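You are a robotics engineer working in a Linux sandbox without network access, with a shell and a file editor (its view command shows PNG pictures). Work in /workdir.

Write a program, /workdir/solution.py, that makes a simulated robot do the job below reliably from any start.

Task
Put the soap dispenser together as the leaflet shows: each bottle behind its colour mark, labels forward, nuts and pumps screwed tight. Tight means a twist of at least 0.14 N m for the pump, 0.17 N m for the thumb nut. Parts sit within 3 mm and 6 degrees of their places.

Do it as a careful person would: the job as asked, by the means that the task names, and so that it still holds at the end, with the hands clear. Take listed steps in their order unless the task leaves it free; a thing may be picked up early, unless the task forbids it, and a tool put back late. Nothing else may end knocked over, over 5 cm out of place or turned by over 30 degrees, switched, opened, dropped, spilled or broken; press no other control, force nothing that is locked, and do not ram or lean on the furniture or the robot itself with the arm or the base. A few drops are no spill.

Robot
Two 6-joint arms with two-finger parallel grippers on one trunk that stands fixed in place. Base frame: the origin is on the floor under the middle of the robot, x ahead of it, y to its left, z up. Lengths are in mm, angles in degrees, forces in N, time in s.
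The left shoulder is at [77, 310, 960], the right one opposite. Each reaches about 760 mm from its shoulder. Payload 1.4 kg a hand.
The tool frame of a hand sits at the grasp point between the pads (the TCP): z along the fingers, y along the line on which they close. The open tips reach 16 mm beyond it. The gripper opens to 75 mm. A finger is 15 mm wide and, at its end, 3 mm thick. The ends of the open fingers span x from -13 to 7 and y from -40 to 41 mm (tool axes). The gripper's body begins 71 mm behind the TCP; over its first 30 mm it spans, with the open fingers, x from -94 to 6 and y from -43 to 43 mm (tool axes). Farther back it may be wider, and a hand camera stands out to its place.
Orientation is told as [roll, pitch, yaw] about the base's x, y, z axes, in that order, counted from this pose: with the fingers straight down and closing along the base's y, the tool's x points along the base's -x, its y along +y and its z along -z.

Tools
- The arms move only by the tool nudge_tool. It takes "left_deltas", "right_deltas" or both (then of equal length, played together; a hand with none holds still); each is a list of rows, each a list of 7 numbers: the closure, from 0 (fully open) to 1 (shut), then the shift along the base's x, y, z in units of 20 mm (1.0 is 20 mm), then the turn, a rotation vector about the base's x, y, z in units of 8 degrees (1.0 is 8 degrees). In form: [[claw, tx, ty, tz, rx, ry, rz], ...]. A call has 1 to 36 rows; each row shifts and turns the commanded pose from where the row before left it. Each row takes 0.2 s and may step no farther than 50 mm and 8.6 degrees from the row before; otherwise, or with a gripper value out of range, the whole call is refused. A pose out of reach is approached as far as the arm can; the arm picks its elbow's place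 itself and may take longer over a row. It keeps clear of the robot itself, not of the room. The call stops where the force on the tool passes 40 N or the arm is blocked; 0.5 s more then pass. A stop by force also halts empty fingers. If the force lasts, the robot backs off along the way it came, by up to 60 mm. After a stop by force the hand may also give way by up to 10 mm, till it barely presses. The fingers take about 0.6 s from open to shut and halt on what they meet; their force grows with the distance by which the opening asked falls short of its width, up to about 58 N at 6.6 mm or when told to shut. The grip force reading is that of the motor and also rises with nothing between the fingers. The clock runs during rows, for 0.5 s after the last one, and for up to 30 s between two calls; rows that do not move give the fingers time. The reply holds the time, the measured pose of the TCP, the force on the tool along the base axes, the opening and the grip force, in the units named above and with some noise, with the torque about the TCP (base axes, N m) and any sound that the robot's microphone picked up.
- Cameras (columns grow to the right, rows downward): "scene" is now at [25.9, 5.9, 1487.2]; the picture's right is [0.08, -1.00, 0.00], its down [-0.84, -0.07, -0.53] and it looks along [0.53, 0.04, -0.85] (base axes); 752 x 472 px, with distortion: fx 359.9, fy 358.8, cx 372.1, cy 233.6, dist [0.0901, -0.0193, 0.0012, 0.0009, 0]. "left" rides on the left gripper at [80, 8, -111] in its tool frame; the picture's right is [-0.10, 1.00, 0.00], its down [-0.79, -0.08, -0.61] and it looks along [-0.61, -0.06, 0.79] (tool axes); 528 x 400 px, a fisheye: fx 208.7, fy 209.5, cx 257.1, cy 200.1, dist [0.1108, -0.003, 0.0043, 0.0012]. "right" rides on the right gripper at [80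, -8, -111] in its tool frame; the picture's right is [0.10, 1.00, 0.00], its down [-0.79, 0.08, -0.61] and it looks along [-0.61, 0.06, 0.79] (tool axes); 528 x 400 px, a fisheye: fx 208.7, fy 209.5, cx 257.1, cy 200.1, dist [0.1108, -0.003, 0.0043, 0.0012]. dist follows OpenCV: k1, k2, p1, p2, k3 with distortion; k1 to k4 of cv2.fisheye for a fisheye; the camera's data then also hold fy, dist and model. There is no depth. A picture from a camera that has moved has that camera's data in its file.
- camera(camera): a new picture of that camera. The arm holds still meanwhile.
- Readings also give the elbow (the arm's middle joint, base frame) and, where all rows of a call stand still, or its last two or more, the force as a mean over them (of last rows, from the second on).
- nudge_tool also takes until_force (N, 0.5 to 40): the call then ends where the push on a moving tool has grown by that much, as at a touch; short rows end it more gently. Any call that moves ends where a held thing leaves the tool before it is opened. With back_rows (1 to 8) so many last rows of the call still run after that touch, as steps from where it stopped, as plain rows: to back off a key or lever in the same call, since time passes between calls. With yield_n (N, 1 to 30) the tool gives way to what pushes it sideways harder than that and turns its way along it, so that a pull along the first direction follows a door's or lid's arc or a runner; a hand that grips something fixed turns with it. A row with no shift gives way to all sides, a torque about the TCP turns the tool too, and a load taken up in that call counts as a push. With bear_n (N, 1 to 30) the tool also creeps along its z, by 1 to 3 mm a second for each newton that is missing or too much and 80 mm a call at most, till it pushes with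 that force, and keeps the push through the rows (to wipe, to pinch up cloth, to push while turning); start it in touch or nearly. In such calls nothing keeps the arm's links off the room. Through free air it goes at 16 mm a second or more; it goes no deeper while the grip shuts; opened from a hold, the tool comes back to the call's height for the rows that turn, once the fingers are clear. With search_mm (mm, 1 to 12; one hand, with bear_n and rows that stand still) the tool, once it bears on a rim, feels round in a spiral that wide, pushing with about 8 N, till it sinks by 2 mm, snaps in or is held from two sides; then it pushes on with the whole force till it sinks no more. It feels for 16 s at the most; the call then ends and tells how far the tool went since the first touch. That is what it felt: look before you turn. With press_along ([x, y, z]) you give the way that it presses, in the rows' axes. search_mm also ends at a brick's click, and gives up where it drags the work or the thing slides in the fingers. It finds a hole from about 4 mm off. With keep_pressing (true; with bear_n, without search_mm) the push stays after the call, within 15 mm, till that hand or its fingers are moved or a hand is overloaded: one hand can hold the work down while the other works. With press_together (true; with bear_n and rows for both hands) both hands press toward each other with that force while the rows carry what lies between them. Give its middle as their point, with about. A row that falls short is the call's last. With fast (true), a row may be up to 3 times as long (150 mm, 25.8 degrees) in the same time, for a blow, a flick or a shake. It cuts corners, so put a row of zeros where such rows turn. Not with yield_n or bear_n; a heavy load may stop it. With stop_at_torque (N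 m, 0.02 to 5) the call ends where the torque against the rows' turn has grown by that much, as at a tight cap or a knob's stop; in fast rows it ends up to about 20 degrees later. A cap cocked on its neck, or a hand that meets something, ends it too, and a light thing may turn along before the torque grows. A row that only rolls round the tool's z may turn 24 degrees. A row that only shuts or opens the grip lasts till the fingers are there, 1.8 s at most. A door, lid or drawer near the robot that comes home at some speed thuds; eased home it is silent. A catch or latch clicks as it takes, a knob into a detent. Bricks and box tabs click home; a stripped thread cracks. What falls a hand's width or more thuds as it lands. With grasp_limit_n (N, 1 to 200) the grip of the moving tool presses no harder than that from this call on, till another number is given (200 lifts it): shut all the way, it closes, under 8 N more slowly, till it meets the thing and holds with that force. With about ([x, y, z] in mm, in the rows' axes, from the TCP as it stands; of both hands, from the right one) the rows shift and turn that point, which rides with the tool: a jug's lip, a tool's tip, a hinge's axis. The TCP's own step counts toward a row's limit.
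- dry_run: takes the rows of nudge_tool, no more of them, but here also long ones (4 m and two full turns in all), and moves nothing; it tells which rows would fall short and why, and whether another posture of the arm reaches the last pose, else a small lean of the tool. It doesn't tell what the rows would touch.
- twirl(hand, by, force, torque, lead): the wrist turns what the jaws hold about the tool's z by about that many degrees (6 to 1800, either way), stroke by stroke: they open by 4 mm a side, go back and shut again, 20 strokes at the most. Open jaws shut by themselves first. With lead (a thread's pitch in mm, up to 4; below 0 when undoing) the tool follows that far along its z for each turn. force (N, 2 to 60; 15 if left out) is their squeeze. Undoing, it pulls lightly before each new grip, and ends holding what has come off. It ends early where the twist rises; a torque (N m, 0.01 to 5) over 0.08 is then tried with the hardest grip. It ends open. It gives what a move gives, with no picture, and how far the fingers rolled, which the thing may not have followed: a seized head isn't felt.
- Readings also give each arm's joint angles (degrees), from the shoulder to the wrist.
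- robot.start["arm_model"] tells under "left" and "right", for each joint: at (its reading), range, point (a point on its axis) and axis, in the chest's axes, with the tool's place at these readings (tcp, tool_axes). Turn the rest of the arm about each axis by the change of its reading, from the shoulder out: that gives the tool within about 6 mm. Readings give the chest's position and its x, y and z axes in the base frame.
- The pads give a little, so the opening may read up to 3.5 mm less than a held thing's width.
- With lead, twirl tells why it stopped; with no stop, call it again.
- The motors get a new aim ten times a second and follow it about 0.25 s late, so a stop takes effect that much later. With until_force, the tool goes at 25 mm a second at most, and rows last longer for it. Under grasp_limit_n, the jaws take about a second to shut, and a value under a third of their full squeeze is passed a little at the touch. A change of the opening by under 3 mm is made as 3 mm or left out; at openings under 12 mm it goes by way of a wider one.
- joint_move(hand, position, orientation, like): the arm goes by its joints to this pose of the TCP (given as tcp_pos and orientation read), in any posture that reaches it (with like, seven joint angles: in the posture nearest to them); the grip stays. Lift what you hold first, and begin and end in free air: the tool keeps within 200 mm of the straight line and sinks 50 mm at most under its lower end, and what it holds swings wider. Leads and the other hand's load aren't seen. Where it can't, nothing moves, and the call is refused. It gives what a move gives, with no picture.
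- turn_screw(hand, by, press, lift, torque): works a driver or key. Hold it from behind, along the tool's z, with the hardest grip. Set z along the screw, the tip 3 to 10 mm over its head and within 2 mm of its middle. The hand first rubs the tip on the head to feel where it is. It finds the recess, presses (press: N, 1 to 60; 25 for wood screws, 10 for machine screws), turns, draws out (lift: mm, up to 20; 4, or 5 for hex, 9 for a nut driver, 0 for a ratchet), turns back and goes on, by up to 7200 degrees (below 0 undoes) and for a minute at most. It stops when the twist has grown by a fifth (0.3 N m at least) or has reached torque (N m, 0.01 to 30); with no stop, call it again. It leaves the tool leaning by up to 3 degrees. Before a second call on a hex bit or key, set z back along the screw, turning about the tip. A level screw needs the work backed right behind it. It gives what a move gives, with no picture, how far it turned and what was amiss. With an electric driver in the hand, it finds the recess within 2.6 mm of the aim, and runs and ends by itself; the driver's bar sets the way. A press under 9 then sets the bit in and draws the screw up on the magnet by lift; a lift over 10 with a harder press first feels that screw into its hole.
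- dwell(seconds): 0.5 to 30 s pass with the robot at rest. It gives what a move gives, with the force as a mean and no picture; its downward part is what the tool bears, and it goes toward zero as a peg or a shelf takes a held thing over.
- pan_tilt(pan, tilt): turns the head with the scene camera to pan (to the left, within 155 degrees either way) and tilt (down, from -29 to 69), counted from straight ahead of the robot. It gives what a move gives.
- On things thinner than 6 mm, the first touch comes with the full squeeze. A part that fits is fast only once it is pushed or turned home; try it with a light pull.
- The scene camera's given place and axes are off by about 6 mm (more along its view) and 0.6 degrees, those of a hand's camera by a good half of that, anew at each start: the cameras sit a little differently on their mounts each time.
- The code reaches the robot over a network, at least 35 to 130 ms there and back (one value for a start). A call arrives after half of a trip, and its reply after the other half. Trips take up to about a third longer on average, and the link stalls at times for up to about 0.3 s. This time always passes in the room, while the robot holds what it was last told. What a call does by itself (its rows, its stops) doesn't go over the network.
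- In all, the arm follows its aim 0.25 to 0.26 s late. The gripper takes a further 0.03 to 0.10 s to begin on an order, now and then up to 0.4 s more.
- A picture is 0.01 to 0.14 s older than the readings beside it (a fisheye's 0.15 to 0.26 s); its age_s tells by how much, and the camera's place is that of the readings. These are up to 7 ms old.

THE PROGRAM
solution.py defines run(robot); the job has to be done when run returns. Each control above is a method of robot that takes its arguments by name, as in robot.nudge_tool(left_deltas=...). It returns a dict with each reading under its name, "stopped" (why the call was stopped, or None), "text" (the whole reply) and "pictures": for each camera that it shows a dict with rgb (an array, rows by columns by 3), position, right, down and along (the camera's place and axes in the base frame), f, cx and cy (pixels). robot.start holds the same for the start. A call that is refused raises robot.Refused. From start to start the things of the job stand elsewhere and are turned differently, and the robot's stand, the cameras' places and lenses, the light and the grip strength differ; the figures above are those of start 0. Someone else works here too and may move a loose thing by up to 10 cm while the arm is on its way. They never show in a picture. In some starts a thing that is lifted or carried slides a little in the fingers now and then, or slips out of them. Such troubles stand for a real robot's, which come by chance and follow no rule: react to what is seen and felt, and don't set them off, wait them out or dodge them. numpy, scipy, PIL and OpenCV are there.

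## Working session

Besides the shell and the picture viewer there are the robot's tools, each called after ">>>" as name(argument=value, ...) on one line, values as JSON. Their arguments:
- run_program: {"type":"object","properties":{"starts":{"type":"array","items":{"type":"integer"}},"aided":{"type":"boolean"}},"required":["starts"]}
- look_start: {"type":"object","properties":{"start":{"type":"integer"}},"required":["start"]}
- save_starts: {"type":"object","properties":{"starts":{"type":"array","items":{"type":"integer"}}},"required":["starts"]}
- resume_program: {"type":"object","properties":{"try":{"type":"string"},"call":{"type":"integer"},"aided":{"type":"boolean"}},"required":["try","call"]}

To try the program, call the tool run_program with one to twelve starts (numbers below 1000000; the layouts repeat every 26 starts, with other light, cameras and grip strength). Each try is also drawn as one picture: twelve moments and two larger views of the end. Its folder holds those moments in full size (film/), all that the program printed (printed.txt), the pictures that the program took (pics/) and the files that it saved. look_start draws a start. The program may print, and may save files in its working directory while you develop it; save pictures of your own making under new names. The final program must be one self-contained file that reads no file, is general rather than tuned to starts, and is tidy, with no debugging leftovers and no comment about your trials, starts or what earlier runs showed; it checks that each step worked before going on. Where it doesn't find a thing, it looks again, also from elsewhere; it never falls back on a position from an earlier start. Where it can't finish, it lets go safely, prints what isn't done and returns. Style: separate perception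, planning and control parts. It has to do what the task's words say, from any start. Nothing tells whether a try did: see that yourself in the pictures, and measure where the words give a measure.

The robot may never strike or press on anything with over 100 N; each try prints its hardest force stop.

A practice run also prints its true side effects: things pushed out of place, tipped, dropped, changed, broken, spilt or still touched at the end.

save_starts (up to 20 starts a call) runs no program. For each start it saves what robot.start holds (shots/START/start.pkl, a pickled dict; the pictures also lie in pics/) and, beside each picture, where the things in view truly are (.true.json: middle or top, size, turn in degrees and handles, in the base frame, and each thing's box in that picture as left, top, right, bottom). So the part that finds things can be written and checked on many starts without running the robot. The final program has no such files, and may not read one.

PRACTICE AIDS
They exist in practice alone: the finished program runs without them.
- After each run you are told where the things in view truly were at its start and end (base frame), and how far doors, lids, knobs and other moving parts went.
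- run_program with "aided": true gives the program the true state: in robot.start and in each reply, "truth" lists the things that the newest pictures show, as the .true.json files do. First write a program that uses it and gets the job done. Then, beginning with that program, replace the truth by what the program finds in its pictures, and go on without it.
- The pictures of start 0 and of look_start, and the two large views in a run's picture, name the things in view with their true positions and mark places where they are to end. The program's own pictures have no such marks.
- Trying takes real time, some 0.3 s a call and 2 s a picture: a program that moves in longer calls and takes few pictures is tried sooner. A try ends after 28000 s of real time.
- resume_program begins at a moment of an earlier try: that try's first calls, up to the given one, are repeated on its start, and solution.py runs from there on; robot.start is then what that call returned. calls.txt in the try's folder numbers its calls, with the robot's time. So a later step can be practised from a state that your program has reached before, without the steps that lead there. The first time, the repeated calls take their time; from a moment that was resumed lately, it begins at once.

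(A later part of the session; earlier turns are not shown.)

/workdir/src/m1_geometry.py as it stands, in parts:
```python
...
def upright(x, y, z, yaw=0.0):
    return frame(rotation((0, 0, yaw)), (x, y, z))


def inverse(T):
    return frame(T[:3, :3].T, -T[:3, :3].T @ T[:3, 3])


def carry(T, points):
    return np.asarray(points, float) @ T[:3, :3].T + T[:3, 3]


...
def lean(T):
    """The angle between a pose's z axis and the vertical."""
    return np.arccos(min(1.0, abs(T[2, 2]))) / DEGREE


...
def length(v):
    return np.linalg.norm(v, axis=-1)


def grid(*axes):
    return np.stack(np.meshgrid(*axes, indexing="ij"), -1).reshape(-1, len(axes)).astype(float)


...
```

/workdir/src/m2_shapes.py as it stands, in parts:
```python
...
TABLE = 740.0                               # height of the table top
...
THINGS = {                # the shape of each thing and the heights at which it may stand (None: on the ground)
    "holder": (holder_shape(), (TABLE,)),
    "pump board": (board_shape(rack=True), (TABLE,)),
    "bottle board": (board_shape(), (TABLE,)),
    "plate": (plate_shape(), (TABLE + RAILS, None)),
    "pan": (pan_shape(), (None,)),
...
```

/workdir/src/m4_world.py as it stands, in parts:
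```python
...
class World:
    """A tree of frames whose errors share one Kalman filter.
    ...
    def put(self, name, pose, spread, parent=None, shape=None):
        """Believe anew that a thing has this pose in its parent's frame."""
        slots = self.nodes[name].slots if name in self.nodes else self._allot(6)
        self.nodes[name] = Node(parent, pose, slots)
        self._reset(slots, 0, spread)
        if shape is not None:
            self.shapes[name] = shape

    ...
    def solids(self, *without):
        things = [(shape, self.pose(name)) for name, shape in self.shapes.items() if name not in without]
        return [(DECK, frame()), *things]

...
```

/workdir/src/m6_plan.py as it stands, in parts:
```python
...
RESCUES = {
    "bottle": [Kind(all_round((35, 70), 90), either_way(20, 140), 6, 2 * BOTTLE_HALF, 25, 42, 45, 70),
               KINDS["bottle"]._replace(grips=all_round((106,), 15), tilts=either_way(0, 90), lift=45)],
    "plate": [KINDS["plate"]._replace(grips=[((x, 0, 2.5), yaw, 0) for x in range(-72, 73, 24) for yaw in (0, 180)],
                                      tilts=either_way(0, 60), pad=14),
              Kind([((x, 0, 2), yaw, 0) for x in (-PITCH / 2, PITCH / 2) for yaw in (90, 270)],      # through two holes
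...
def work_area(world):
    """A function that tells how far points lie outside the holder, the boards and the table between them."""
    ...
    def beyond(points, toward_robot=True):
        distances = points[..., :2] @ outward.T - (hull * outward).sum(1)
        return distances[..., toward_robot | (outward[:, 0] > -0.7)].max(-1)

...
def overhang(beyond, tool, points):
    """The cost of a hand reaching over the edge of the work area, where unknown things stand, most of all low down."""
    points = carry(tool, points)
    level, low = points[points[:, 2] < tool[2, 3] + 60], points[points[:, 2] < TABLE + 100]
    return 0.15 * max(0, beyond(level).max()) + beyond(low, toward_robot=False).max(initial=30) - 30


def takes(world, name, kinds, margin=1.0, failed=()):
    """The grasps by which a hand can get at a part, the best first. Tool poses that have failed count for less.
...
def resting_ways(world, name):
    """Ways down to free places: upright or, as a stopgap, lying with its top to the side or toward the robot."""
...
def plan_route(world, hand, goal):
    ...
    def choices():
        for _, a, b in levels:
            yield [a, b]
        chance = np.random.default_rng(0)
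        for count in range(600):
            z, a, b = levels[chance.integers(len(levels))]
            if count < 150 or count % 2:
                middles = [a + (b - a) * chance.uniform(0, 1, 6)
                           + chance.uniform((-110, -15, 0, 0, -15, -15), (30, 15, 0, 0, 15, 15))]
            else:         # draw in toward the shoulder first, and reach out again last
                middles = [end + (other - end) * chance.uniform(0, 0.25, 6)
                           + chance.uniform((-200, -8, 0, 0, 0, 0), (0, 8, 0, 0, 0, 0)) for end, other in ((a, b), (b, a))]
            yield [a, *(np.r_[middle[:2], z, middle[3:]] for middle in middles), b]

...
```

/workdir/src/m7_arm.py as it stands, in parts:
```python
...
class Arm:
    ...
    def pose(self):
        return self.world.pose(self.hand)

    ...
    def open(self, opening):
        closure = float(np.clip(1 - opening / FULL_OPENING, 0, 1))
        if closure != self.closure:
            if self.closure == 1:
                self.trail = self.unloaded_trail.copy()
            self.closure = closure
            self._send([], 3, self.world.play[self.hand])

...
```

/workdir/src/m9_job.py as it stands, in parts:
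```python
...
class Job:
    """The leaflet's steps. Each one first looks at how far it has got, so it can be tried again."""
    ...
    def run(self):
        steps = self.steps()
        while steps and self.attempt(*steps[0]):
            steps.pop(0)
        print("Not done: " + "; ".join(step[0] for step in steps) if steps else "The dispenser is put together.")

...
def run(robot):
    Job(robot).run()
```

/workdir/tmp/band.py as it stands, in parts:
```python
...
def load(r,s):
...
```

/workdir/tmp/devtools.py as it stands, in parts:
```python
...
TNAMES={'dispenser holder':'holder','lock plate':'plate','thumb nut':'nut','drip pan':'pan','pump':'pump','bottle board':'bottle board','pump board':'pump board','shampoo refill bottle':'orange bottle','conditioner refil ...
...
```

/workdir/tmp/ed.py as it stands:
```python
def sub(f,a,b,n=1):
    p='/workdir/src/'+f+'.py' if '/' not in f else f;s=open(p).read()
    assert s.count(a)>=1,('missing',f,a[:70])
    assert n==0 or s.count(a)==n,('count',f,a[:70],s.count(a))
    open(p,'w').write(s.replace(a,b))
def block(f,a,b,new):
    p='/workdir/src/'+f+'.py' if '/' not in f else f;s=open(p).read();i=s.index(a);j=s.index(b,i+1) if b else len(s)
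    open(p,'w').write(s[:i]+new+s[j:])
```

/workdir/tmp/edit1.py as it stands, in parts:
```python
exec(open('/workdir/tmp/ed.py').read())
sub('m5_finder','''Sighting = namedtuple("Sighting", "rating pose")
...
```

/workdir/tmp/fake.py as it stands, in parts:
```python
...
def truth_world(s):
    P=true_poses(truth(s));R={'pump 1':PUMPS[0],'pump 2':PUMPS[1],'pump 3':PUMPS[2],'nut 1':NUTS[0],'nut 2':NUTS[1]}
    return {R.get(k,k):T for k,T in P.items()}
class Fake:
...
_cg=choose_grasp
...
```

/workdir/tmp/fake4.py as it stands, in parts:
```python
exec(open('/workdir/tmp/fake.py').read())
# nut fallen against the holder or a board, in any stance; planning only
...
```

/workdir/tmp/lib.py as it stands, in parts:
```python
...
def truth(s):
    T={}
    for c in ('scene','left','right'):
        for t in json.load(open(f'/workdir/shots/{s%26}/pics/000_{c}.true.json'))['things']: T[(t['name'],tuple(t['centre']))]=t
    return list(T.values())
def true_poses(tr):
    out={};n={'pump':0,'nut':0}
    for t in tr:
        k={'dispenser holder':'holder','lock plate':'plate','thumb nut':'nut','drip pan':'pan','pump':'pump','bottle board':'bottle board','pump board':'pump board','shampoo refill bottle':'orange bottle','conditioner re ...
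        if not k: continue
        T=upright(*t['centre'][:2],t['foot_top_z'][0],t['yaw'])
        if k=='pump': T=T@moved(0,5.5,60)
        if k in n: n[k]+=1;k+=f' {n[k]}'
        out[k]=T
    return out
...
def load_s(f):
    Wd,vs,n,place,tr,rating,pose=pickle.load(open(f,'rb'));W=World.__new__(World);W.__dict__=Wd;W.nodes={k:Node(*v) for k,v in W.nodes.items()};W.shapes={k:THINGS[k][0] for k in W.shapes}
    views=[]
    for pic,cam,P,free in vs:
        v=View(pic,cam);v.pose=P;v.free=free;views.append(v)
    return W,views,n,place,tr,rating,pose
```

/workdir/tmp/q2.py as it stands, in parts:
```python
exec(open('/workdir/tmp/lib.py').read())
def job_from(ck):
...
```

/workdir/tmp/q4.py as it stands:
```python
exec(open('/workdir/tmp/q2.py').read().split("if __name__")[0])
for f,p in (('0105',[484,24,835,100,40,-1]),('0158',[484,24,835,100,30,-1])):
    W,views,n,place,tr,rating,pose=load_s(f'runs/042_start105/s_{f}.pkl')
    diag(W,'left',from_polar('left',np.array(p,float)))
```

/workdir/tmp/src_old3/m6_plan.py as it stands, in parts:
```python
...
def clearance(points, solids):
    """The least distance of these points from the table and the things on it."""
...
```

```bash
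cd /workdir && python3 - <<'E'
exec(open('/workdir/tmp/ed.py').read())
sub('m6_plan','''            else:         # draw in toward the shoulder first, and reach out again last
                middles = [end + (other - end) * chance.uniform(0, 0.25, 6)
                           + chance.uniform((-200, -8, 0, 0, 0, 0), (0, 8, 0, 0, 0, 0)) for end, other in ((a, b), (b, a))]
''','''            else:         # draw in toward the shoulder with the hand upright, and reach out again last
                middles = [(end + (other - end) * chance.uniform(0, 0.25, 6)) * (1, 1, 1, 1, 0, 0)
                           + chance.uniform((-200, -8, 0, 0, -12, 0), (0, 8, 0, 0, 0, 0)) for end, other in ((a, b), (b, a))]
''')
E
OMP_NUM_THREADS=1 python3 tmp/q4.py | grep -v '^ z';  OMP_NUM_THREADS=1 python3 tmp/q2.py | grep rows
cat > tmp/cmp.py <<'E'
import re,sys
def rd(t): return {l.split()[0]:l for x in 'ab' for l in open(f'/workdir/tmp/fk_{x}{t}.txt') if l[0].isdigit()}
A,B=rd(sys.argv[1]),rd(sys.argv[2])
for x in 'ab': print([l for l in open(f'/workdir/tmp/fk_{x}{sys.argv[2]}.txt') if not l[0].isdigit() and 'put together' not in l])
for k in A:
    f=lambda s:re.findall(r'\w+:[lr]B?\d+>\d+\S*|\([lr]\d+ \d+\)|\w+:NONE',s)
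    a,b=f(A[k]),f(B.get(k,''))
    g=lambda s:s.split('[')[0]
    d=[(x,y) for x,y in zip(a,b) if g(x)!=g(y)]
    if d or not b: print(k,' '.join(B.get(k,'').split()[1:9]),d)
E
python3 tmp/cmp.py 0 1
```

```text
from [ 480.   13.  939. -100.    3.   19.] [  8.  29.  81.  51.   0. -93.]
to   [484.  24. 835. 100.  40.  -1.] [ 42.  60.  62.  62. -41.  84.]
rows 51 1.0720009803771973
from [456.  21. 938. -99.   3.  19.] [ 16.  24.  88.  49.   0. -92.]
to   [484.  24. 835. 100.  30.  -1.] [ 39.  57.  63.  61. -32.  87.]
rows 50 1.1596040725708008
rows 41 3.3522214889526367
rows 8 0.036749839782714844
rows 7 0.03301525115966797
[]
[]
111 sim 1759 pics 165 cpu 16 room 2.5 [('papa:l0>16[-6,-12|25,5]', 'papa:l16>16[-20,-12|24,5]')]
112 sim 1756 pics 158 cpu 30 room 0.4 [('papa:l20>23[-5,-15|24,4]', 'papa:l10>21[-1,-21|25,4]')]
114 sim 1805 pics 157 cpu 14 room 3.1 [('papa:l0>16[-4,-13|25,5]', 'papa:l10>17[-6,-12|21,5]')]
117 sim 1754 pics 158 cpu 22 room 2.0 [('finu:r20>20[-2,0|25,25]', 'finu:l20>20[-2,0|25,20]')]
119 sim 1905 pics 165 cpu 15 room 1.9 [('papa:l0>16[-5,-12|25,5]', 'papa:l10>17[-5,-13|25,5]')]
125 sim 1771 pics 158 cpu 18 room 2.1 [('papa:l10>17[-12,-13|13,5]', 'papa:l16>16[-30,-12|12,5]')]
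```

```bash
cd /workdir && cat > tmp/q5.py <<'E'
exec(open('/workdir/tmp/fake.py').read())
from collections import defaultdict
D=defaultdict(list)
for s in range(26):
    R=Fake(100+s);W=World(R.start)
    for k,T in truth_world(100+s).items(): W.put(k,T,np.zeros(6),None,THINGS[k][0])
    b=work_area(W)
    for t in truth(100+s):
        if t['name'] not in TNAMES:
            sz=t.get('size') or t.get('size_mm');P=carry(upright(*t['centre'][:2],0,t.get('yaw',0)),grid(*[np.linspace(-x/2,x/2,9) for x in sz[:2]],[0]))
            D[t['name']].append((round(t['foot_top_z'][1]-740),int(b(P).min())))
for k,v in D.items(): print(k,'top',v[0][0],'beyond',sorted(x[1] for x in v)[:8],len(v))
E
python3 -c "
import json;t=json.load(open('/workdir/shots/1/pics/000_scene.true.json'))['things'];print(t[0]);print([x['name'] for x in t])"; OMP_NUM_THREADS=1 python3 tmp/q5.py
```

```text
{'name': 'dispenser holder', 'centre': [429.0, 134.0, 798.0], 'size': [240.0, 124.0, 117.0], 'yaw': -12.0, 'tilt': 0, 'foot_top_z': [740.0, 857.0], 'box': [305, 165, 396, 287]}
['dispenser holder', 'shampoo refill bottle', 'conditioner refill bottle', 'body wash refill bottle', 'lock plate', 'drip pan', 'pump', 'pump', 'pump', 'thumb nut', 'thumb nut', 'note block', 'bottle board', 'steel cup', 'green caddy', 'pump board']
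note block top 80 beyond [39, 54, 54, 57, 60, 61, 65, 65] 16
steel cup top 75 beyond [131, 148, 149, 152, 155, 157, 157, 161] 16
green caddy top 64 beyond [23, 24, 35, 42, 44, 44, 46, 46] 16
leaflet top 265 beyond [20, 29, 37, 56, 67] 5
```

```bash
cd /workdir && cat > tmp/q6.py <<'E'
exec(open('/workdir/tmp/fake.py').read())
exec(open('/workdir/tmp/src_old8/m6_plan.py').read().split('def work_area')[0].split('def hand_points')[1].split('def comfort')[0].join(['def old_points','']))
_c2=choose_grasp
def clutter(s,P):
    out=[]
    for t in truth(s):
        if t['name'] not in TNAMES:
            Q=abs(carry(inverse(upright(*t['centre'],t['yaw'])),P))-np.array(t['size'])/2
            out.append((round(float((length(np.maximum(Q,0))+np.minimum(Q.max(1),0)).min())),t['name']))
    return min(out) if out else None
def choose_grasp(W,n,ways,kinds,*a):
    global overhang,hand_points
    p=_c2(W,n,ways,kinds,*a)
    if n=='pan':
        o,h=overhang,hand_points
        def show(tag):
            q=_cg(W,n,ways,kinds,*a);T=W.pose(n)@q.grasp;P=carry(T,h(48));low=P[P[:,2]<TABLE+100]
            print(S,tag,'take lean %d place %d rating %d'%(lean(T),lean(q.way.poses[-1]@q.square),q.rating),'low beyond',int(work_area(W)(low,False).max()),'at z',int(low[work_area(W)(low,False).argmax(),2]),'clutter',clutter(S,P),'wrist clear at place',int(clearance(carry(q.way.poses[-1]@q.square,h(48)[h(48)[:,2]<-150]),W.solids(n))))
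        show('new')
        overhang=lambda b,T,P:0.15*max(0,b(carry(T,P)[carry(T,P)[:,2]<T[2,3]+60]).max());show('wrist only')
        hand_points=old_points;show('old');overhang,hand_points=o,h
    return p
for S in map(int,sys.argv[1:]):
    R=Fake(S);P=truth_world(S);J=Job(R);J.run()
E
(OMP_NUM_THREADS=1 python3 tmp/q6.py 111 112 114 > tmp/q6a.txt &); OMP_NUM_THREADS=1 python3 tmp/q6.py 119 125; sleep 25; cat tmp/q6a.txt
```

```text
119 new take lean 10 place 17 rating -5 low beyond 30 at z 838 clutter (30, 'green caddy') wrist clear at place 175
119 wrist only take lean 0 place 16 rating -5 low beyond 39 at z 837 clutter (24, 'green caddy') wrist clear at place 170
119 old take lean 0 place 16 rating -5 low beyond 39 at z 837 clutter (24, 'green caddy') wrist clear at place 170
The dispenser is put together.
125 new take lean 15 place 16 rating -30 low beyond 35 at z 832 clutter (198, 'leaflet') wrist clear at place 170
125 wrist only take lean 10 place 17 rating -12 low beyond 65 at z 826 clutter (231, 'leaflet') wrist clear at place 164
125 old take lean 10 place 17 rating -12 low beyond 65 at z 826 clutter (231, 'leaflet') wrist clear at place 164
The dispenser is put together.
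```

```bash
cd /workdir && cat tmp/q6a.txt; sed -i 's/points\[points\[:, 2\] < TABLE + 100\]/points[points[:, 2] < TABLE + 75]/' src/m6_plan.py && OMP_NUM_THREADS=1 python3 tmp/q2.py | grep -v '^ z'
(OMP_NUM_THREADS=1 python3 tmp/fake.py 111 112 114 > tmp/fk_a2.txt 2>&1 &) && OMP_NUM_THREADS=1 python3 tmp/fake.py 117 119 125 > tmp/fk_b2.txt 2>&1; sleep 20; python3 tmp/cmp.py 0 2 | grep -v '  \[\]'
```

```text
111 new take lean 15 place 16 rating -20 low beyond 24 at z 827 clutter (59, 'green caddy') wrist clear at place 170
111 wrist only take lean 0 place 16 rating -6 low beyond 46 at z 837 clutter (41, 'green caddy') wrist clear at place 170
111 old take lean 0 place 16 rating -6 low beyond 46 at z 837 clutter (41, 'green caddy') wrist clear at place 170
The dispenser is put together.
112 new take lean 10 place 20 rating -1 low beyond 2 at z 834 clutter None wrist clear at place 172
112 wrist only take lean 19 place 23 rating -5 low beyond 75 at z 839 clutter None wrist clear at place 170
112 old take lean 19 place 23 rating -5 low beyond 75 at z 839 clutter None wrist clear at place 170
The dispenser is put together.
114 new take lean 10 place 17 rating -6 low beyond 30 at z 837 clutter (21, 'green caddy') wrist clear at place 164
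114 wrist only take lean 0 place 16 rating -4 low beyond 33 at z 837 clutter (20, 'green caddy') wrist clear at place 170
114 old take lean 0 place 16 rating -4 low beyond 33 at z 837 clutter (20, 'green caddy') wrist clear at place 170
The dispenser is put together.
from [ 448.   27.  889. -111.   -0.   -2.] [  22.   42.   69.   73.   -1. -104.]
to   [394. -41. 913.  60.   0.  -0.] [-35.  33.  77.  71.  -2.  56.]
rows 41 4.166560411453247
47.6 30.005370161357938 -26.083698896412443 4.286289716252284
from [ 480.   13.  939. -100.    3.   19.] [  8.  29.  81.  51.   0. -93.]
to   [479.  28. 835. -84. -30.   1.] [ 34.  53.  61.  65. -31. -87.]
rows 12 0.05190420150756836
47.6 30.004254959877272 -25.95769991415359 4.365940623895861
from [456.  21. 938. -99.   3.  19.] [ 16.  24.  88.  49.   0. -92.]
to   [479.  28. 835. -84. -30.   1.] [ 34.  53.  61.  66. -31. -87.]
rows 12 0.049562931060791016
[]
[]
125 sim 1771 pics 158 cpu 15 room 2.1 [('papa:l10>17[-12,-13|13,5]', 'papa:l16>16[-25,-12|12,5]')]
```

```bash
cd /workdir && python3 - <<'E'
exec(open('/workdir/tmp/ed.py').read())
block('m6_plan','def overhang(','def takes(','''def overhang(beyond, tool, points):
    """The cost of a hand reaching over the edge of the work area, where unknown things stand, most of all low down."""
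    points = carry(tool, points)
    reach = beyond(points[points[:, 2] < tool[2, 3] + 60]).max()
    depth = np.minimum(beyond(points, toward_robot=False) - 22, TABLE + 72 - points[:, 2]).max()
    return 0.15 * max(0, reach) + 3 * max(0, depth)


''')
E
OMP_NUM_THREADS=1 python3 tmp/q2.py | grep -v '^ z'
(OMP_NUM_THREADS=1 python3 tmp/fake.py 100 101 102 103 104 105 106 107 108 109 110 111 112 > tmp/fk_a2.txt 2>&1 &) && OMP_NUM_THREADS=1 python3 tmp/fake.py 113 114 115 116 117 118 119 120 121 122 123 124 125 > tmp/fk_b2.txt 2>&1; while pgrep -f tmp/fake.py >/dev/null; do sleep 3; done; python3 tmp/cmp.py 0 2
```

```text
from [ 448.   27.  889. -111.   -0.   -2.] [  22.   42.   69.   73.   -1. -104.]
to   [394. -41. 913.  60.   0.  -0.] [-35.  33.  77.  71.  -2.  56.]
rows 41 3.467064380645752
47.6 30.005370161357938 -26.083698896412447 4.286289716252284
from [ 480.   13.  939. -100.    3.   19.] [  8.  29.  81.  51.   0. -93.]
to   [479.  28. 835. -84. -30.   1.] [ 34.  53.  61.  65. -31. -87.]
rows 12 0.043474435806274414
47.6 30.004254959877272 -25.957699914153586 4.365940623895861
from [456.  21. 938. -99.   3.  19.] [ 16.  24.  88.  49.   0. -92.]
to   [479.  28. 835. -84. -30.   1.] [ 34.  53.  61.  66. -31. -87.]
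rows 12 0.045533180236816406
[]
[]
111 sim 1759 pics 165 cpu 17 room 2.5 [('papa:l0>16[-6,-12|25,5]', 'papa:l16>16[-27,-12|24,5]')]
114 sim 1805 pics 157 cpu 15 room 3.1 [('papa:l0>16[-4,-13|25,5]', 'papa:l10>17[-7,-12|21,5]')]
125 sim 1771 pics 158 cpu 17 room 2.1 [('papa:l10>17[-12,-13|13,5]', 'papa:l16>16[-25,-12|12,5]')]
```

```bash
cd /workdir && python3 - <<'E'
exec(open('/workdir/tmp/ed.py').read())
block('m6_plan','def overhang(','def takes(','''def overhang(beyond, tool, points):
    """The cost of a hand reaching over the edge of the work area, where unknown things stand, most of all low down."""
    points, bulk = carry(tool, points), carry(tool, points[points[:, 2] < -30])
    reach = beyond(points[points[:, 2] < tool[2, 3] + 60]).max()
    depth = np.minimum(beyond(bulk, toward_robot=False) - 22, TABLE + 72 - bulk[:, 2]).max()
    return 0.15 * max(0, reach) + 3 * max(0, depth)


''')
E
cat > tmp/q7.py <<'E'
exec(open('/workdir/tmp/lib.py').read())
W,views,n,place,tr,rating,pose=load_s(f'runs/042_start105/s_0105.pkl')
W.put(n,pose,np.ones(6),None,THINGS[n][0])
def clutter(s,P):
    out=[]
    for t in truth(s):
        if t['name'] not in TNAMES:
            Q=abs(carry(inverse(upright(*t['centre'],t['yaw'])),P))-np.array(t['size'])/2
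            out.append((round(float((length(np.maximum(Q,0))+np.minimum(Q.max(1),0)).min())),t['name']))
    return min(out) if out else None
failed=[]
for i in range(4):
    p=choose_grasp(W,n,resting_ways(W,n),RESCUES['bottle'],2,failed)
    T=W.pose(n)@p.grasp;P=carry(T,hand_points(p.kind.opening));b=work_area(W)(P,False)
    print(p.kind.width,round(lean(T)),T[:3,3],T[:3,2],'rating',round(p.rating),p.way.cost,'low beyond',b[P[:,2]<812].max(),clutter(105,P));failed.append(T)
E
OMP_NUM_THREADS=1 python3 tmp/q7.py
```

```text
47.6 30 [482.82 527.25 778.24] [ 0.29 -0.41 -0.87] rating -26 4.286289716252284 low beyond 18.479769147678496 (16, 'green caddy')
47.6 30 [482.82 527.25 778.24] [ 0.29 -0.41 -0.87] rating -46 4.286289716252284 low beyond 18.479769147678496 (16, 'green caddy')
47.6 1 [504.39 495.96 779.05] [ 0.01  0.01 -1.  ] rating -9 65.25581765652436 low beyond -30.00160937755811 (65, 'green caddy')
21.6 30 [462.38 556.88 778.24] [ 0.29 -0.41 -0.87] rating -66 3.5891509898576945 low beyond 44.16133796829985 (2, 'green caddy')
```

```bash
cd /workdir && cat src/m2_shapes.py src/m3_vision.py
```

```text
# ==================================================================================================
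# Perception: what the parts look like
# ==================================================================================================

TABLE = 740.0                               # height of the table top
BOARD = (110.0, 160.0, 9.0)                 # half sizes and thickness of the two boards
BASE = (120.0, 62.0, 12.0)                  # the same of the holder's base; its front is its -y side
ROW, PITCH, POST = 22.0, 56.0, 108.0        # y of the row of pockets, their spacing, x of the posts
POCKET, WALL_TOP = 25.3, 39.2               # half width and height of a pocket
POST_TOP, STUD_TOP = 103.0, 116.5
PAN_Y, RIM = -33.0, (81.2, 21.3, 16.0)      # middle, inner half sizes and top of the drip pan's rim
BOTTLE_HALF, SHOULDER, NECK, BOTTLE_TOP = 23.8, 89.8, 10.8, 114.4
PLATE = (118.9, 21.0, 4.0)
NUT, NUT_TOP = 12.2, 15.2
PAN = (79.7, 19.6, 17.0)
COLLAR, COLLAR_TOP, PUMP_TOP, TUBE = 14.8, 20.7, 44.6, 60.0   # counted from the collar's lower rim
RAILS, RACK_TOP = 21.0, 81.0                # heights over the table at which plate and pumps wait
GOOD_CLEARANCE = 25.0

FINGER_LINES = (((7.6, 1.35, 15.8), (8.0, 6.6, -14.5), (8.05, 23.5, -55.2), (7.3, 24.2, -61.6),
                 (-42.8, 1.3, -27.0), (-6.35, -0.7, 13.3)),
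                ((7.5, 2.2, 15.3), (8.15, 7.1, -14.5), (7.5, 22.8, -50.9), (4.5, 25.0, -66.5),
                 (-43.7, 1.7, -28.0), (-3.7, -0.5, 15.1)))


class Shape:
    """A part as sample points on its edges, and as solids that hide what lies behind them.

    An edge sample has a tangent, the normals of its two faces (zero for an edge that shows from
    every side), a rounding radius, a weight, and a weight for when it shows as a mere crease.
    The patches are points that show the part's paint. A turn by the period leaves its outline alike.
    """

    def __init__(self, spacing, paint=None, patches=None, period=360.0):
        self.spacing, self.paint, self.patches, self.period = spacing, paint, patches, period
        self.boxes, self.cylinders = [], []
        self.rows = np.zeros((0, 15))
        self.details = slice(0)       # the samples that show only from near by

    @property
    def points(self):
        return self.rows[::1 + len(self.rows) // 80, :3]

    @property
    def middle(self):
        return self.rows[:, :3].mean(0)

    def _add(self, points, *columns):
        one = np.ones((len(points), 1))
        self.rows = np.vstack([self.rows, np.hstack([points] + [one * c for c in columns])])

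    def _shares(self, span, least=1):
        count = max(least, round(span / self.spacing))
        return (np.arange(count)[:, None] + 0.5) / count

    def line(self, a, b, weight=1.0, faces=np.zeros((2, 3)), radius=0.0, crease=1.0, trim=1.5):
        a, b, trim = np.array(a, float), np.array(b, float), trim + radius
        tangent, span = (b - a) / length(b - a), length(b - a) - 2 * trim
        self._add(a + tangent * (trim + span * self._shares(span)), tangent, *faces, radius, weight, crease)

    def rectangle(self, x0, x1, y0, y1, z, weight=1.0, up=0, **style):
        corners = [(x0, y0, z), (x1, y0, z), (x1, y1, z), (x0, y1, z), (x0, y0, z)]
        for a, b, side in zip(corners, corners[1:], (-AXES[1], AXES[0], AXES[1], -AXES[0])):
            self.line(a, b, weight, (side * abs(up), AXES[2] * up), **style)

    def circle(self, x, y, size, z, weight=1.0, up=0, radius=0.0, crease=1.0):
        angles = 2 * np.pi * self._shares(4 * np.pi * size, 10)
        out = np.hstack([np.cos(angles), np.sin(angles), 0 * angles])
        self._add(size * out + (x, y, z), np.cross(AXES[2], out), out * abs(up), AXES[2] * up,
                  radius, weight, crease)

    def box(self, x0, x1, y0, y1, z0, z1):
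        self.boxes.append(np.array([(x0, y0, z0), (x1, y1, z1)]))

    def block(self, x0, x1, y0, y1, z0, z1, foot=1.0, **style):
        self.box(x0, x1, y0, y1, z0, z1)
        self.rectangle(x0, x1, y0, y1, z1, 1.0, 1, **style)
        self.rectangle(x0, x1, y0, y1, z0, foot, -1, **style)
        if z1 - z0 > 20:
            for x, side_x in ((x0, -AXES[0]), (x1, AXES[0])):
                for y, side_y in ((y0, -AXES[1]), (y1, AXES[1])):
                    self.line((x, y, z0), (x, y, z1), 1.0, (side_x, side_y), **style)

    def cylinder(self, x, y, size, z0, z1, weight=1.0):
        self.cylinders.append((x, y, size, z0, z1))
        points = (x, y, z0 + 1) + AXES[2] * (z1 - z0 - 2) * self._shares(2 * (z1 - z0 - 2))
        for sense in (-1, 1):
            self._add(points, sense * AXES[2], np.zeros(6), -size, weight, 1.0)

    def edges(self, eye):
        """The points, tangents and weights of the edges that show from this place."""
        points, tangents, A, B = (self.rows[:, i:i + 3] for i in (0, 3, 6, 9))
        radius, weight, crease = self.rows[:, 12:].T
        cores = points - radius[:, None] * (A + B)
        sight = eye - cores
        out = np.cross(tangents, sight)
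        distance = length(out) + 1e-9
        out *= (np.where((out * (A + B)).sum(1) < 0, -1, 1) / distance)[:, None]
        inward = np.cross(out, tangents)
        inward *= np.sign((inward * sight).sum(1))[:, None]
        near = np.minimum(abs(radius) / distance, 0.9)[:, None]
        out = out * np.sqrt(1 - near ** 2) + near * inward
        a, b = (A * sight).sum(1) > 0, (B * sight).sum(1) > 0
        seen = cores + abs(radius)[:, None] * np.where((a & b)[:, None], (A + B) * 0.707, out)
        weight = weight * np.where(A.any(1), np.where(a & b, crease, a | b), distance > 1.3 * abs(radius))
        weight[self.details] *= length(eye) < 330
        keep = (weight > 0) & ~self.hides(eye, np.where((radius < 0)[:, None], seen, points))
        return seen[keep], tangents[keep], weight[keep]

    def hides(self, eye, points, grow=-0.15):
        """Which of the sight lines from the eye to these points pass through the part."""
        rays = points - eye
        rays = np.where(abs(rays) < 1e-9, 1e-9, rays)
        hidden = np.zeros(len(points), bool)
        for low, high in self.boxes:
            a, b = (low - grow - eye) / rays, (high + grow - eye) / rays
            enter, leave = np.minimum(a, b).max(1), np.maximum(a, b).min(1)
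            hidden |= (enter < leave) & (leave > 0) & (enter < 1)
        flat = (rays[:, :2] ** 2).sum(1)
        for x, y, size, z0, z1 in self.cylinders:
            off = eye[:2] - (x, y)
            along = rays[:, :2] @ off
            root = np.sqrt(np.maximum(along ** 2 - flat * (off @ off - (size + grow) ** 2), 0))
            a, b = (z0 - grow - eye[2]) / rays[:, 2], (z1 + grow - eye[2]) / rays[:, 2]
            enter = np.maximum((-along - root) / flat, np.minimum(a, b))
            leave = np.minimum((root - along) / flat, np.maximum(a, b))
            hidden |= (enter < leave) & (leave > 0) & (enter < 1)
        return hidden

    def gap(self, points):
        """How far these points lie outside the part (negative: inside)."""
        gaps = [np.full(len(points), np.inf)]
        beyond = [np.maximum(low - points, points - high) for low, high in self.boxes]
        beyond += [np.c_[length(points[:, :2] - (x, y)) - size, np.maximum(z0 - points[:, 2], points[:, 2] - z1)]
                   for x, y, size, z0, z1 in self.cylinders]
        gaps += [length(np.maximum(d, 0)) + np.minimum(d.max(1), 0) for d in beyond]
        return np.min(gaps, 0)


def holder_shape():
    shape = Shape(4, "grey", grid(np.linspace(-100, 100, 4), [-48, -20, 54], [BASE[2]]))
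    floor, x, y = 10.7, 84.65, 28.7
    shape.block(-118.55, 118.55, -60.4, 60.4, 0, floor, foot=0.5, crease=0.7)
    shape.rectangle(-x, x, ROW - y, ROW + y, WALL_TOP, 0.5)
    shape.rectangle(-RIM[0], RIM[0], PAN_Y - RIM[1], PAN_Y + RIM[1], RIM[2] - 1, 0.3)
    for middle in (-PITCH, 0, PITCH):
        shape.rectangle(middle - POCKET, middle + POCKET, ROW - POCKET, ROW + POCKET, WALL_TOP)
    for side in (-1, 1):
        shape.box(-x, x, *sorted((ROW + side * POCKET, ROW + side * y)), floor, WALL_TOP)
        shape.box(-x, x, *sorted(PAN_Y + side * (RIM[1] + np.array([0, 3]))), floor, RIM[2] - 1)
        shape.box(*sorted((side * RIM[0], side * x)), PAN_Y - RIM[1], PAN_Y + RIM[1], floor, RIM[2] - 1)
        for wall in ((POCKET, PITCH - POCKET), (PITCH + POCKET, x)):
            shape.box(*sorted(side * np.array(wall)), ROW - y, ROW + y, floor, WALL_TOP)
        for corner in (ROW - y, ROW + y):
            shape.line((side * x, corner, floor), (side * x, corner, WALL_TOP), 0.5)
        for size, z0, z1 in ((5.9, floor, POST_TOP), (2.65, POST_TOP, STUD_TOP)):
            shape.cylinder(side * POST, ROW, size, z0, z1, 0.5)
            shape.circle(side * POST, ROW, size, z1)
        shape.circle(side * POST, ROW, 5.9, floor)
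    return shape


def bottle_shape(paint):
    shape, half = Shape(3, paint, grid([-15, 15], [-15, 15], [SHOULDER - 8, SHOULDER]), 90), BOTTLE_HALF
    shape.block(-half, half, -half, half, 0.55, SHOULDER, radius=4.2, crease=0.25)
    shape.cylinder(0, 0, NECK, SHOULDER, BOTTLE_TOP)
    shape.circle(0, 0, NECK, BOTTLE_TOP, 0.7, 1, crease=0.6)
    shape.circle(0, 0, 7.8, BOTTLE_TOP)
    shape.circle(0, 0, NECK, SHOULDER, 0.4)
    return shape


def plate_shape():
    shape, (x, y, z) = Shape(3, "grey", grid([-88, -28, 28, 88], [-10, 10], [PLATE[2]]), 180), PLATE
    shape.box(-x, x, -y, y, 0, z)
    shape.rectangle(-x, x, -y, y, z)
    for middle, size in ((-POST, 3.5), (-PITCH, 12.3), (0, 12.3), (PITCH, 12.3), (POST, 3.5)):
        shape.circle(middle, 0, size, z)
    return shape


def nut_shape():
    shape = Shape(2.5, "brass", grid([-5, 5], [-5, 5], [NUT_TOP - 2]), 1)
    shape.cylinder(0, 0, NUT, 3.9, NUT_TOP)
    shape.circle(0, 0, NUT, NUT_TOP)
    shape.circle(0, 0, NUT, 3.9, 0.5)
    shape.circle(0, 0, 3.0, NUT_TOP)
    shape.cylinder(0, 0, 7.0, 0, 3.9, 0.5)
    shape.circle(0, 0, 7.0, 0, 0.5, -1)
    return shape


def pan_shape():
    shape, (x, y, z) = Shape(3, "black", grid(np.linspace(-68, 68, 5), [-9, 9], [PAN[2] - 4]), 180), PAN
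    shape.rectangle(-x, x, -y, y, z, 1.0, 1, crease=0, trim=5)
    shape.rectangle(-x, x, -y, y, 2.2, 0.4, -1, crease=0, trim=5)
    shape.box(-x, x, -y, y, 2.2, 12)
    shape.details = slice(len(shape.rows), None)
    for side in (-1, 1):
        shape.box(-x, x, *sorted((side * (y - 2), side * y)), 12, z)
        for rib in np.arange(-60, 61, 20) + side:
            shape.line((rib, -13, 12.7), (rib, 13, 12.7), 1.5, (side * AXES[0], side * AXES[0]))
    return shape


def pump_shape():
    """The nozzle points along -y."""
    shape = Shape(2.5, "black", grid([-6, 6], [-6, 6], [6, 12]))
    shape.cylinder(0, 0, 2.4, -TUBE, 0, 0.5)
    shape.cylinder(0, 0, COLLAR, 0, COLLAR_TOP)
    shape.circle(0, 0, COLLAR, 0, 1.0, -1)
    shape.circle(0, 0, COLLAR, COLLAR_TOP, 1.0, 1, radius=1.0, crease=0.3)
    shape.cylinder(0, 0, 5.0, COLLAR_TOP, 34.7)
    shape.cylinder(0, 0, 9.8, 34.7, PUMP_TOP)
    shape.circle(0, 0, 9.8, 34.7, 1.0, -1, radius=1.0, crease=0.3)
    shape.circle(0, 0, 9.8, PUMP_TOP, 1.0, 1, radius=1.0, crease=0.5)
    shape.block(-3.05, 3.05, -25.5, -8.8, 37, 44, radius=0.8, crease=0.3)
    return shape


def board_shape(rack=False):
    patches = grid([-85, 0, 85], [-135, -45, 45, 135], [BOARD[2]])
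    shape, (x, y, z) = Shape(8, "grey", patches, 360 if rack else 180), BOARD
    shape.block(-x, x, -y, y, 0, z, foot=0.5, radius=2.5, crease=0.5)
    if rack:
        shape.block(-99.8, 99.8, 94.5, 134.5, 75.8, RACK_TOP, foot=0.5)
        shape.box(-99.8, -95, 94.5, 134.5, z, 75.8)
        shape.box(95, 99.8, 94.5, 134.5, z, 75.8)
        for rail in (-109, 20):
            shape.box(-94, -35, rail - 3.5, rail + 3.5, z, RAILS)
    return shape


def deck_shape():
    """The plate on which the arms stand, with the margin that the robot keeps from it."""
    shape = Shape(50)
    shape.block(-90, 187, -450, 450, TABLE, 879)
    return shape


DECK = deck_shape()
MARKS = {"orange bottle": -PITCH, "green bottle": PITCH, "white bottle": 0.0}     # x of each colour mark
NUTS, PUMPS = ("first nut", "second nut"), ("first pump", "second pump", "third pump")
THINGS = {                # the shape of each thing and the heights at which it may stand (None: on the ground)
    "holder": (holder_shape(), (TABLE,)),
    "pump board": (board_shape(rack=True), (TABLE,)),
    "bottle board": (board_shape(), (TABLE,)),
    "plate": (plate_shape(), (TABLE + RAILS, None)),
    "pan": (pan_shape(), (None,)),
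    **{name: (pump_shape(), (TABLE + RACK_TOP,)) for name in PUMPS},
    **{name: (bottle_shape(name.split()[0]), (None,)) for name in MARKS},
    **{name: (nut_shape(), (None,)) for name in NUTS}}
PARTS = (*MARKS, "plate", *NUTS, *PUMPS, "pan")


def family(name):
    return name.split()[-1]


def clearance(points, solids):
    """The least distance of these points from the table and the things on it. Things far off are left out."""
    least = points[:, 2].min() - TABLE
    for shape, pose in solids:
        local = carry(inverse(pose), points)
        low, high = shape.rows[:, :3].min(0) - GOOD_CLEARANCE, shape.rows[:, :3].max(0) + GOOD_CLEARANCE
        local = local[((local > low) & (local < high)).all(1)]
        if len(local):
            least = min(least, shape.gap(local).min())
    return least


def finger_corners(hand, opening):
    """Both fingers' outlines as the hand's camera sees them, in the tool frame."""
    return [(np.array(corners) + (0, opening / 2, 0)) * (1, side * SIDE[hand], 1)
            for corners, side in zip(FINGER_LINES, (-1, 1))]


def finger_shape(hand, opening):
    shape = Shape(2.5)
    for corners in finger_corners(hand, opening):
        for i in (0, 1, 2, 4) if opening > 25 else (0, 1, 2):
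            shape.line(corners[i], corners[i + 1], trim=1.0)
    return shape


# ==================================================================================================
# Perception: pictures
# ==================================================================================================

GAMMA = 2.2
CLEAR_EDGE = 0.035        # the contrast at which an edge counts by half
PAINTS = {                # ranges of log brightness against the picture's median, log red / green, log blue / green
    "orange": ((-9, 0.55, -9), (9, 9, -0.9)), "green": ((-9, -9, -9), (9, -0.4, -0.4)),
    "white": ((-0.6, -0.15, -0.5), (9, 0.32, 0.12)), "grey": ((-1.2, -0.25, -0.26), (9, 0.25, 0.28)),
    "brass": ((-1.5, -0.15, -9), (9, 0.95, -0.52)), "black": ((-99, -9, -9), (-0.8, 9, 9))}
Outline = namedtuple("Outline", "points pixels normals weights share")


def picture_pose(picture):
    u, _, v = np.linalg.svd(np.array([picture["right"], picture["down"], picture["along"]], float).T)
    return frame(u @ v, picture["position"])


def colour_cast(tones):
    """The tint of light and camera, taken from the least warm surfaces in a picture."""
    tints = tones[tones[:, 0] > -1.5][::7, 1:]
    order = np.argsort(tints[:, 0] - tints[:, 1])
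    return np.median(tints[order[len(order) // 20:len(order) // 4]], 0)


class View:
    """One picture with its lens, its edges and the pose that its camera is believed to have."""

    def __init__(self, picture, camera):
        self.camera, self.pose = camera, picture_pose(picture)
        self.focal = np.array([picture["f"], picture["fy"]])
        self.centre = np.array([picture["cx"], picture["cy"]])
        self.lens, self.fisheye = [float(k) for k in picture["dist"]], picture["model"] == "fisheye"
        self.light = cv2.GaussianBlur((picture["rgb"].astype(np.float32) / 255) ** GAMMA, (0, 0), 0.6)
        self.valid = np.zeros(self.light.shape[:2], np.uint8)
        self.valid[3:-3, 3:-3] = 1
        if self.fisheye:
            rows, columns = np.indices(self.valid.shape)
            self.valid[np.hypot(columns - self.centre[0], rows - self.centre[1]) > 1.25 * self.focal[0]] = 0
        self.free = self.valid.copy()
        red, green, blue = cv2.split(self.light)
        grey, self.glare = (red + green + blue) / 3, np.minimum(red, green) > 0.9
        self.middle = np.median(grey[self.valid > 0])
        self.gain = 1 / GAMMA / self.middle / (cv2.GaussianBlur(grey, (0, 0), 1) / self.middle + 0.08) ** 0.77
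        channels = np.dstack([grey, 1.2 * (red - blue), 1.6 * green - 0.8 * (red + blue)])
        self.slopes = [cv2.Sobel(channels, cv2.CV_32F, *way, ksize=3) / 8 for way in ((1, 0), (0, 1))]
        red, green, blue = cv2.split(self.light + 0.01 * self.middle)
        self.tones = np.log(np.dstack([grey / self.middle + 0.01, red / green, blue / green]))
        self.tones[..., 1:] -= colour_cast(self.tones[self.valid > 0])
        self._edge_maps = {}

    def cover(self, fingers):
        """Blind the view where the gripper is; the fingers' corners are given in the base frame."""
        hand = np.zeros_like(self.free)
        for corners in fingers:
            corners = np.insert(corners, 4, 1.6 * corners[4] - 0.6 * corners[5], 0)
            shares = np.linspace(0, 1, 4)[None, :, None]
            rim = corners[:, None] * (1 - shares) + np.roll(corners, -1, 0)[:, None] * shares
            cv2.fillPoly(hand, [np.rint(self.project(rim.reshape(-1, 3))).astype(np.int32)], 1)
        hand[int(min(self.project(corners[3])[1] for corners in fingers)) - 2:] = 1
        self.free = self.valid & (1 - cv2.dilate(hand, np.ones((7, 7), np.uint8)))

    def through_lens(self, points):
        """Pixels of points in the camera's own frame."""
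        x, y, z = points[..., 0], points[..., 1], points[..., 2]
        k = self.lens
        if self.fisheye:
            off = np.sqrt(x * x + y * y) + 1e-9
            angle = np.arctan2(off, z)
            s = angle * angle
            scale = angle * (1 + s * (k[0] + s * (k[1] + s * (k[2] + s * k[3])))) / off
            x, y = x * scale, y * scale
        else:
            x, y = x / np.maximum(z, 1e-3), y / np.maximum(z, 1e-3)
            s = np.minimum(x * x + y * y, 4)
            scale = 1 + s * (k[0] + s * (k[1] + s * k[4]))
            x, y = (x * scale + 2 * k[2] * x * y + k[3] * (s + 2 * x * x),
                    y * scale + 2 * k[3] * x * y + k[2] * (s + 2 * y * y))
        return np.stack([x, y], -1) * self.focal + self.centre

    def project(self, points):
        return self.through_lens((points - self.pose[:3, 3]) @ self.pose[:3, :3])

    def pixel_size(self, point):
        return length(point - self.pose[:3, 3]) / self.focal[0]

    def index(self, pixels):
        rows, columns = self.valid.shape
        return (np.clip(pixels[..., 1] + 0.5, 0, rows - 1).astype(int),
                np.clip(pixels[..., 0] + 0.5, 0, columns - 1).astype(int))

    @staticmethod
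    def sample(image, pixels, order=cv2.INTER_LINEAR):
        return cv2.remap(image, pixels.astype(np.float32), None, order)

    def paint_share(self, paint, points):
        """The share of these points (the last but one index) that show a paint; unseen ones count by half."""
        at, (low, high) = self.index(self.project(points)), PAINTS[paint]
        shown = ((self.tones[at] > low) & (self.tones[at] < high)).all(-1) | (self.glare[at] & (paint == "brass"))
        return np.where(self.free[at], shown, 0.5).mean(-1)

    def unhidden(self, points, others):
        shown = np.ones(len(points), bool)
        for shape, pose in others:
            into = inverse(pose)
            shown &= ~shape.hides(carry(into, self.pose[:3, 3]), carry(into, points))
        return shown

    def outline(self, shape, pose, others=(), region=None):
        """A part's visible edge samples (points in its own frame), with the share of it in sight."""
        local, tangents, weights = shape.edges(carry(inverse(pose), self.pose[:3, 3]))
        points = carry(pose, local)
        pixels = self.project(points)
        along = (self.project(points + 0.1 * tangents @ pose[:3, :3].T) - pixels) / 0.1
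        stretch = length(along) + 1e-12
        keep = stretch * self.pixel_size(points) > 0.25
        weights = weights * np.minimum(1, stretch * shape.spacing / 2.5)
        whole = weights[keep].sum() + 1e-9
        keep &= (self.free if region is None else region)[self.index(pixels)] > 0
        keep &= (points - self.pose[:3, 3]) @ self.pose[:3, 2] > 0
        keep[keep] = self.unhidden(points[keep], others)
        normals = along[:, ::-1] * (-1, 1) / stretch[:, None]
        return Outline(local[keep], pixels[keep], normals[keep], weights[keep], weights[keep].sum() / whole)

    def edges_near(self, outline, reach, region):
        """For each sample, the offsets and strengths of the four best edges across it."""
        steps = np.arange(-reach - 1, reach + 1.01, 0.5)
        normals = outline.normals[:, None]
        tangents = normals[..., ::-1] * (1, -1)
        pixels = outline.pixels[:, None] + steps[:, None] * normals
        gx, gy = (sum(self.sample(slope, pixels + aside * tangents, cv2.INTER_CUBIC) for aside in (-1, 0, 1)) / 3
                  for slope in self.slopes)
        across = length(gx * normals[..., :1] + gy * normals[..., 1:])
        along = length(gx * tangents[..., :1] + gy * tangents[..., 1:])[:, 1:-1]
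        before, here, after, pixels = across[:, :-2], across[:, 1:-1], across[:, 2:], pixels[:, 1:-1]
        peak = (here > before) & (here >= after) & (region[self.index(pixels)] > 0)
        offsets = steps[1:-1] + peak * 0.25 * (before - after) / np.minimum(before - 2 * here + after, -1e-9)
        contrast = np.maximum(here - 1.2 * along, 0) * self.sample(self.gain, pixels)
        strengths = peak * contrast ** 2 / (contrast ** 2 + CLEAR_EDGE ** 2)
        best = np.argsort(-strengths, 1)[:, :4]
        return np.take_along_axis(offsets, best, 1), np.take_along_axis(strengths, best, 1)

    def edge_maps(self, spread):
        """For twelve directions, how much an edge within so many pixels stands out from the clutter."""
        if spread not in self._edge_maps:
            maps, (gx, gy) = [], self.slopes
            disc = cv2.getStructuringElement(cv2.MORPH_ELLIPSE, (2 * spread + 1,) * 2)
            for angle in np.arange(12) * np.pi / 12:
                c, s = np.float32(np.cos(angle)), np.float32(np.sin(angle))
                contrast = np.maximum(length(gx * c + gy * s) - 2 * length(gy * c - gx * s), 0) * self.gain
                strength = contrast ** 2 / (contrast ** 2 + CLEAR_EDGE ** 2) * self.free
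                strength = cv2.GaussianBlur(cv2.dilate(strength, disc), (0, 0), 0.5 + 0.4 * spread)
                maps.append((strength - 0.6 * cv2.blur(strength, (6 * spread + 9,) * 2)) * self.free)
            self._edge_maps[spread] = np.array(maps)
        return self._edge_maps[spread]

    def edge_score(self, pixels, normals, weights, spread):
        """How well each of many placings (the first index of pixels) of an outline meets edges."""
        directions = np.rint(np.arctan2(normals[:, 1], normals[:, 0]) / np.pi * 12).astype(int) % 12
        return self.edge_maps(spread)[(directions, *self.index(pixels))] @ weights / weights.sum()

    def pixel_slopes(self, points, normals):
        """Pixels moved along each normal for a millimetre along each base axis."""
        ahead, behind = (self.project(points[:, None] + step * AXES) for step in (0.05, -0.05))
        return ((ahead - behind) * normals[:, None]).sum(2) / 0.1

    def aimed(self, points, normals, weights, span):
        """The camera pose, within so many degrees of the believed one, that best puts points on edges."""
        local = carry(inverse(self.pose), points)
        ahead = local.mean(0) / length(local.mean(0))
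        right = np.cross(AXES[1], ahead) / length(np.cross(AXES[1], ahead))
        steps = np.arange(-np.ceil(span / 0.7), span / 0.7 + 1) * 0.7
        swings = np.array([rotation(a * right + b * np.cross(ahead, right)) for a in steps for b in steps])
        trials = []
        for closer in (-12, 0, 12) if span > 4 else (0,):
            for roll in (-5, -2.5, 0, 2.5, 5) if span > 4 else (0,):
                turns = swings @ rotation(roll * ahead)
                scores = self.edge_score(self.through_lens((local - closer * ahead) @ turns), normals, weights, 2)
                trials.append((scores.max(), frame(turns[scores.argmax()], closer * ahead)))
        return self.pose @ max(trials, key=lambda trial: trial[0])[1]
```

```bash
cd /workdir && awk 'length>120{print FILENAME":"FNR": "length": "$0}' src/m*.py; cat > tmp/unused.py <<'E'
import ast,glob,collections,re
src=''.join(open(f).read() for f in sorted(glob.glob('/workdir/src/m*.py')));t=ast.parse(src)
loads=collections.Counter(n.id for n in ast.walk(t) if isinstance(n,ast.Name) and isinstance(n.ctx,ast.Load))
attrs=collections.Counter(n.attr for n in ast.walk(t) if isinstance(n,ast.Attribute) and isinstance(n.ctx,ast.Load))
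for n in t.body:
    if isinstance(n,(ast.FunctionDef,ast.ClassDef)) and not loads[n.name]: print('unused',n.name)
    if isinstance(n,ast.Assign):
        for x in ast.walk(n):
            if isinstance(x,ast.Name) and isinstance(x.ctx,ast.Store) and not loads[x.id]: print('unused const',x.id)
for c in ast.walk(t):
    if isinstance(c,ast.ClassDef):
        for m in c.body:
            if isinstance(m,ast.FunctionDef) and not attrs[m.name] and not m.name.startswith('__'): print('unused method',c.name,m.name)
    if isinstance(c,ast.Attribute) and isinstance(c.ctx,ast.Store) and not attrs[c.attr]: print('unused attr',c.attr)
    if isinstance(c,ast.FunctionDef):
        L={x.id for x in ast.walk(c) if isinstance(x,ast.Name) and isinstance(x.ctx,ast.Load)}
        S={x.id for x in ast.walk(c) if isinstance(x,ast.Name) and isinstance(x.ctx,ast.Store)}|{a.arg for a in c.args.args}
        u=S-L-{'_','self'}
        if u: print('unused local',c.name,u)
import builtins
defined={x.id for x in ast.walk(t) if isinstance(x,ast.Name) and isinstance(x.ctx,ast.Store)}|{x.name for x in ast.walk(t) if isinstance(x,(ast.FunctionDef,ast.ClassDef))}|{x.arg for x in ast.walk(t) if isinstance(x,ast.arg)}|set(dir(builtins))|{'np','cv2','copy','itertools','contextlib','namedtuple','trouble'}
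print('undefined',set(loads)-defined)
E
python3 tmp/unused.py
```

```text
src/m4_world.py:241: 121:                     information[at, at], pull[at], matches[name] = edge_evidence(view, pose, outline, *edges[name], blur)
src/m5_finder.py:154: 122:         sightings += scan(views, spreads_for(views, tile, step / 2), shape, [moved(*tile) @ stance for stance in stances],
src/m5_finder.py:211: 126:     sightings = [climbed(views, shape, sighting) for sighting in likeliest(stray_sightings(world, views, name, place), 50, 9)]
src/m5_finder.py:218: 124:     sightings += [fitted(world, views, name, laid_flat(world, shape, pose), spread_on_plane(3, 6), bonus) for pose in poses]
src/m6_plan.py:85: 124:     return np.vstack([finger_points(opening), grid(np.linspace(-94, 6, 9), np.linspace(-45, 45, 7), [-71, -86, -101, -140]),
src/m6_plan.py:168: 127:                 rating -= sum(20 * np.exp(-length(carry(other, points) - carry(tool, points)).mean() / 40) for other in failed)
src/m6_plan.py:176: 125:     ways = [way for way in ways if name == "holder" or clearance(carry(way.poses[0], world.shapes[name].points), others) > 6]
src/m6_plan.py:208: 127:         stances += [(yaw, 90, spin, 60 + abs(abs(yaw) - 45) / 3) for yaw in range(-120, 121, 20) for spin in (0, 90, 180, 270)]
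src/m6_plan.py:217: 125:             cost -= comfort(world, hand, [grasp_pose(carry(pose, shape.middle) + (0, 0, 2), yaw, 50, 11)], points, others, 8)
src/m6_plan.py:303: 125:                            + chance.uniform((-200, -8, 0, 0, -12, 0), (0, 8, 0, 0, 0, 0)) for end, other in ((a, b), (b, a))]
src/m8_hands.py:197: 124:                 shift, turn = np.clip(goal[:2, 3] - now[:2, 3], -12, 12), np.clip(wrap(heading(goal) - heading(now)), -5, 5)
src/m8_hands.py:265: 123:         self.let_go(hand, name, "holder", upright(*pose[:3, 3], heading(world.pose(name, "holder"))), (1, 1, 1.5, 1, 1, 5))
src/m8_hands.py:432: 125:             end = max(self.last, self.yaw - (min(90.0, left) if free else thread.chunk / (1 + 0.7 * (twists > TIGHT).any())))
src/m8_hands.py:433: 124:             arm.move([self._around(turn, (turn - start) * descent - press) for turn in steps_to(self.yaw, end)], free=False)
src/m9_job.py:37: 127:                 *((f"put the {name} in", self.fit_bottle, name) for name in ("green bottle", "white bottle", "orange bottle")),
src/m9_job.py:227: 122:                 down = self.ways_to(seat, (BOTTLE_FEED.hover + 8, 0), 0 if k == side else 60 + 10 * ((k - side) % 2 == 0))
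src/m9_job.py:256: 126:             hands.feed(hand, name, lambda: world.pose("holder") @ plan.way.seat, grid([-20, 20], [-20, 20], [0]), BOTTLE_FEED)
src/m9_job.py:300: 122:             hands.leave_on_thread(plan.hand, name, world.pose("holder") @ plan.way.seat, NUT_FEED.steps[-1][0], NUT_START)
src/m9_job.py:365: 130:         ways = [self.ways_to(tipped_pan(end, *PAN_SLIDES[0][:3], 0) @ turned(z=yaw), (0,)) for end in (-1, 1) for yaw in (0, 180)]
unused local take {'arm'}
undefined set()
```

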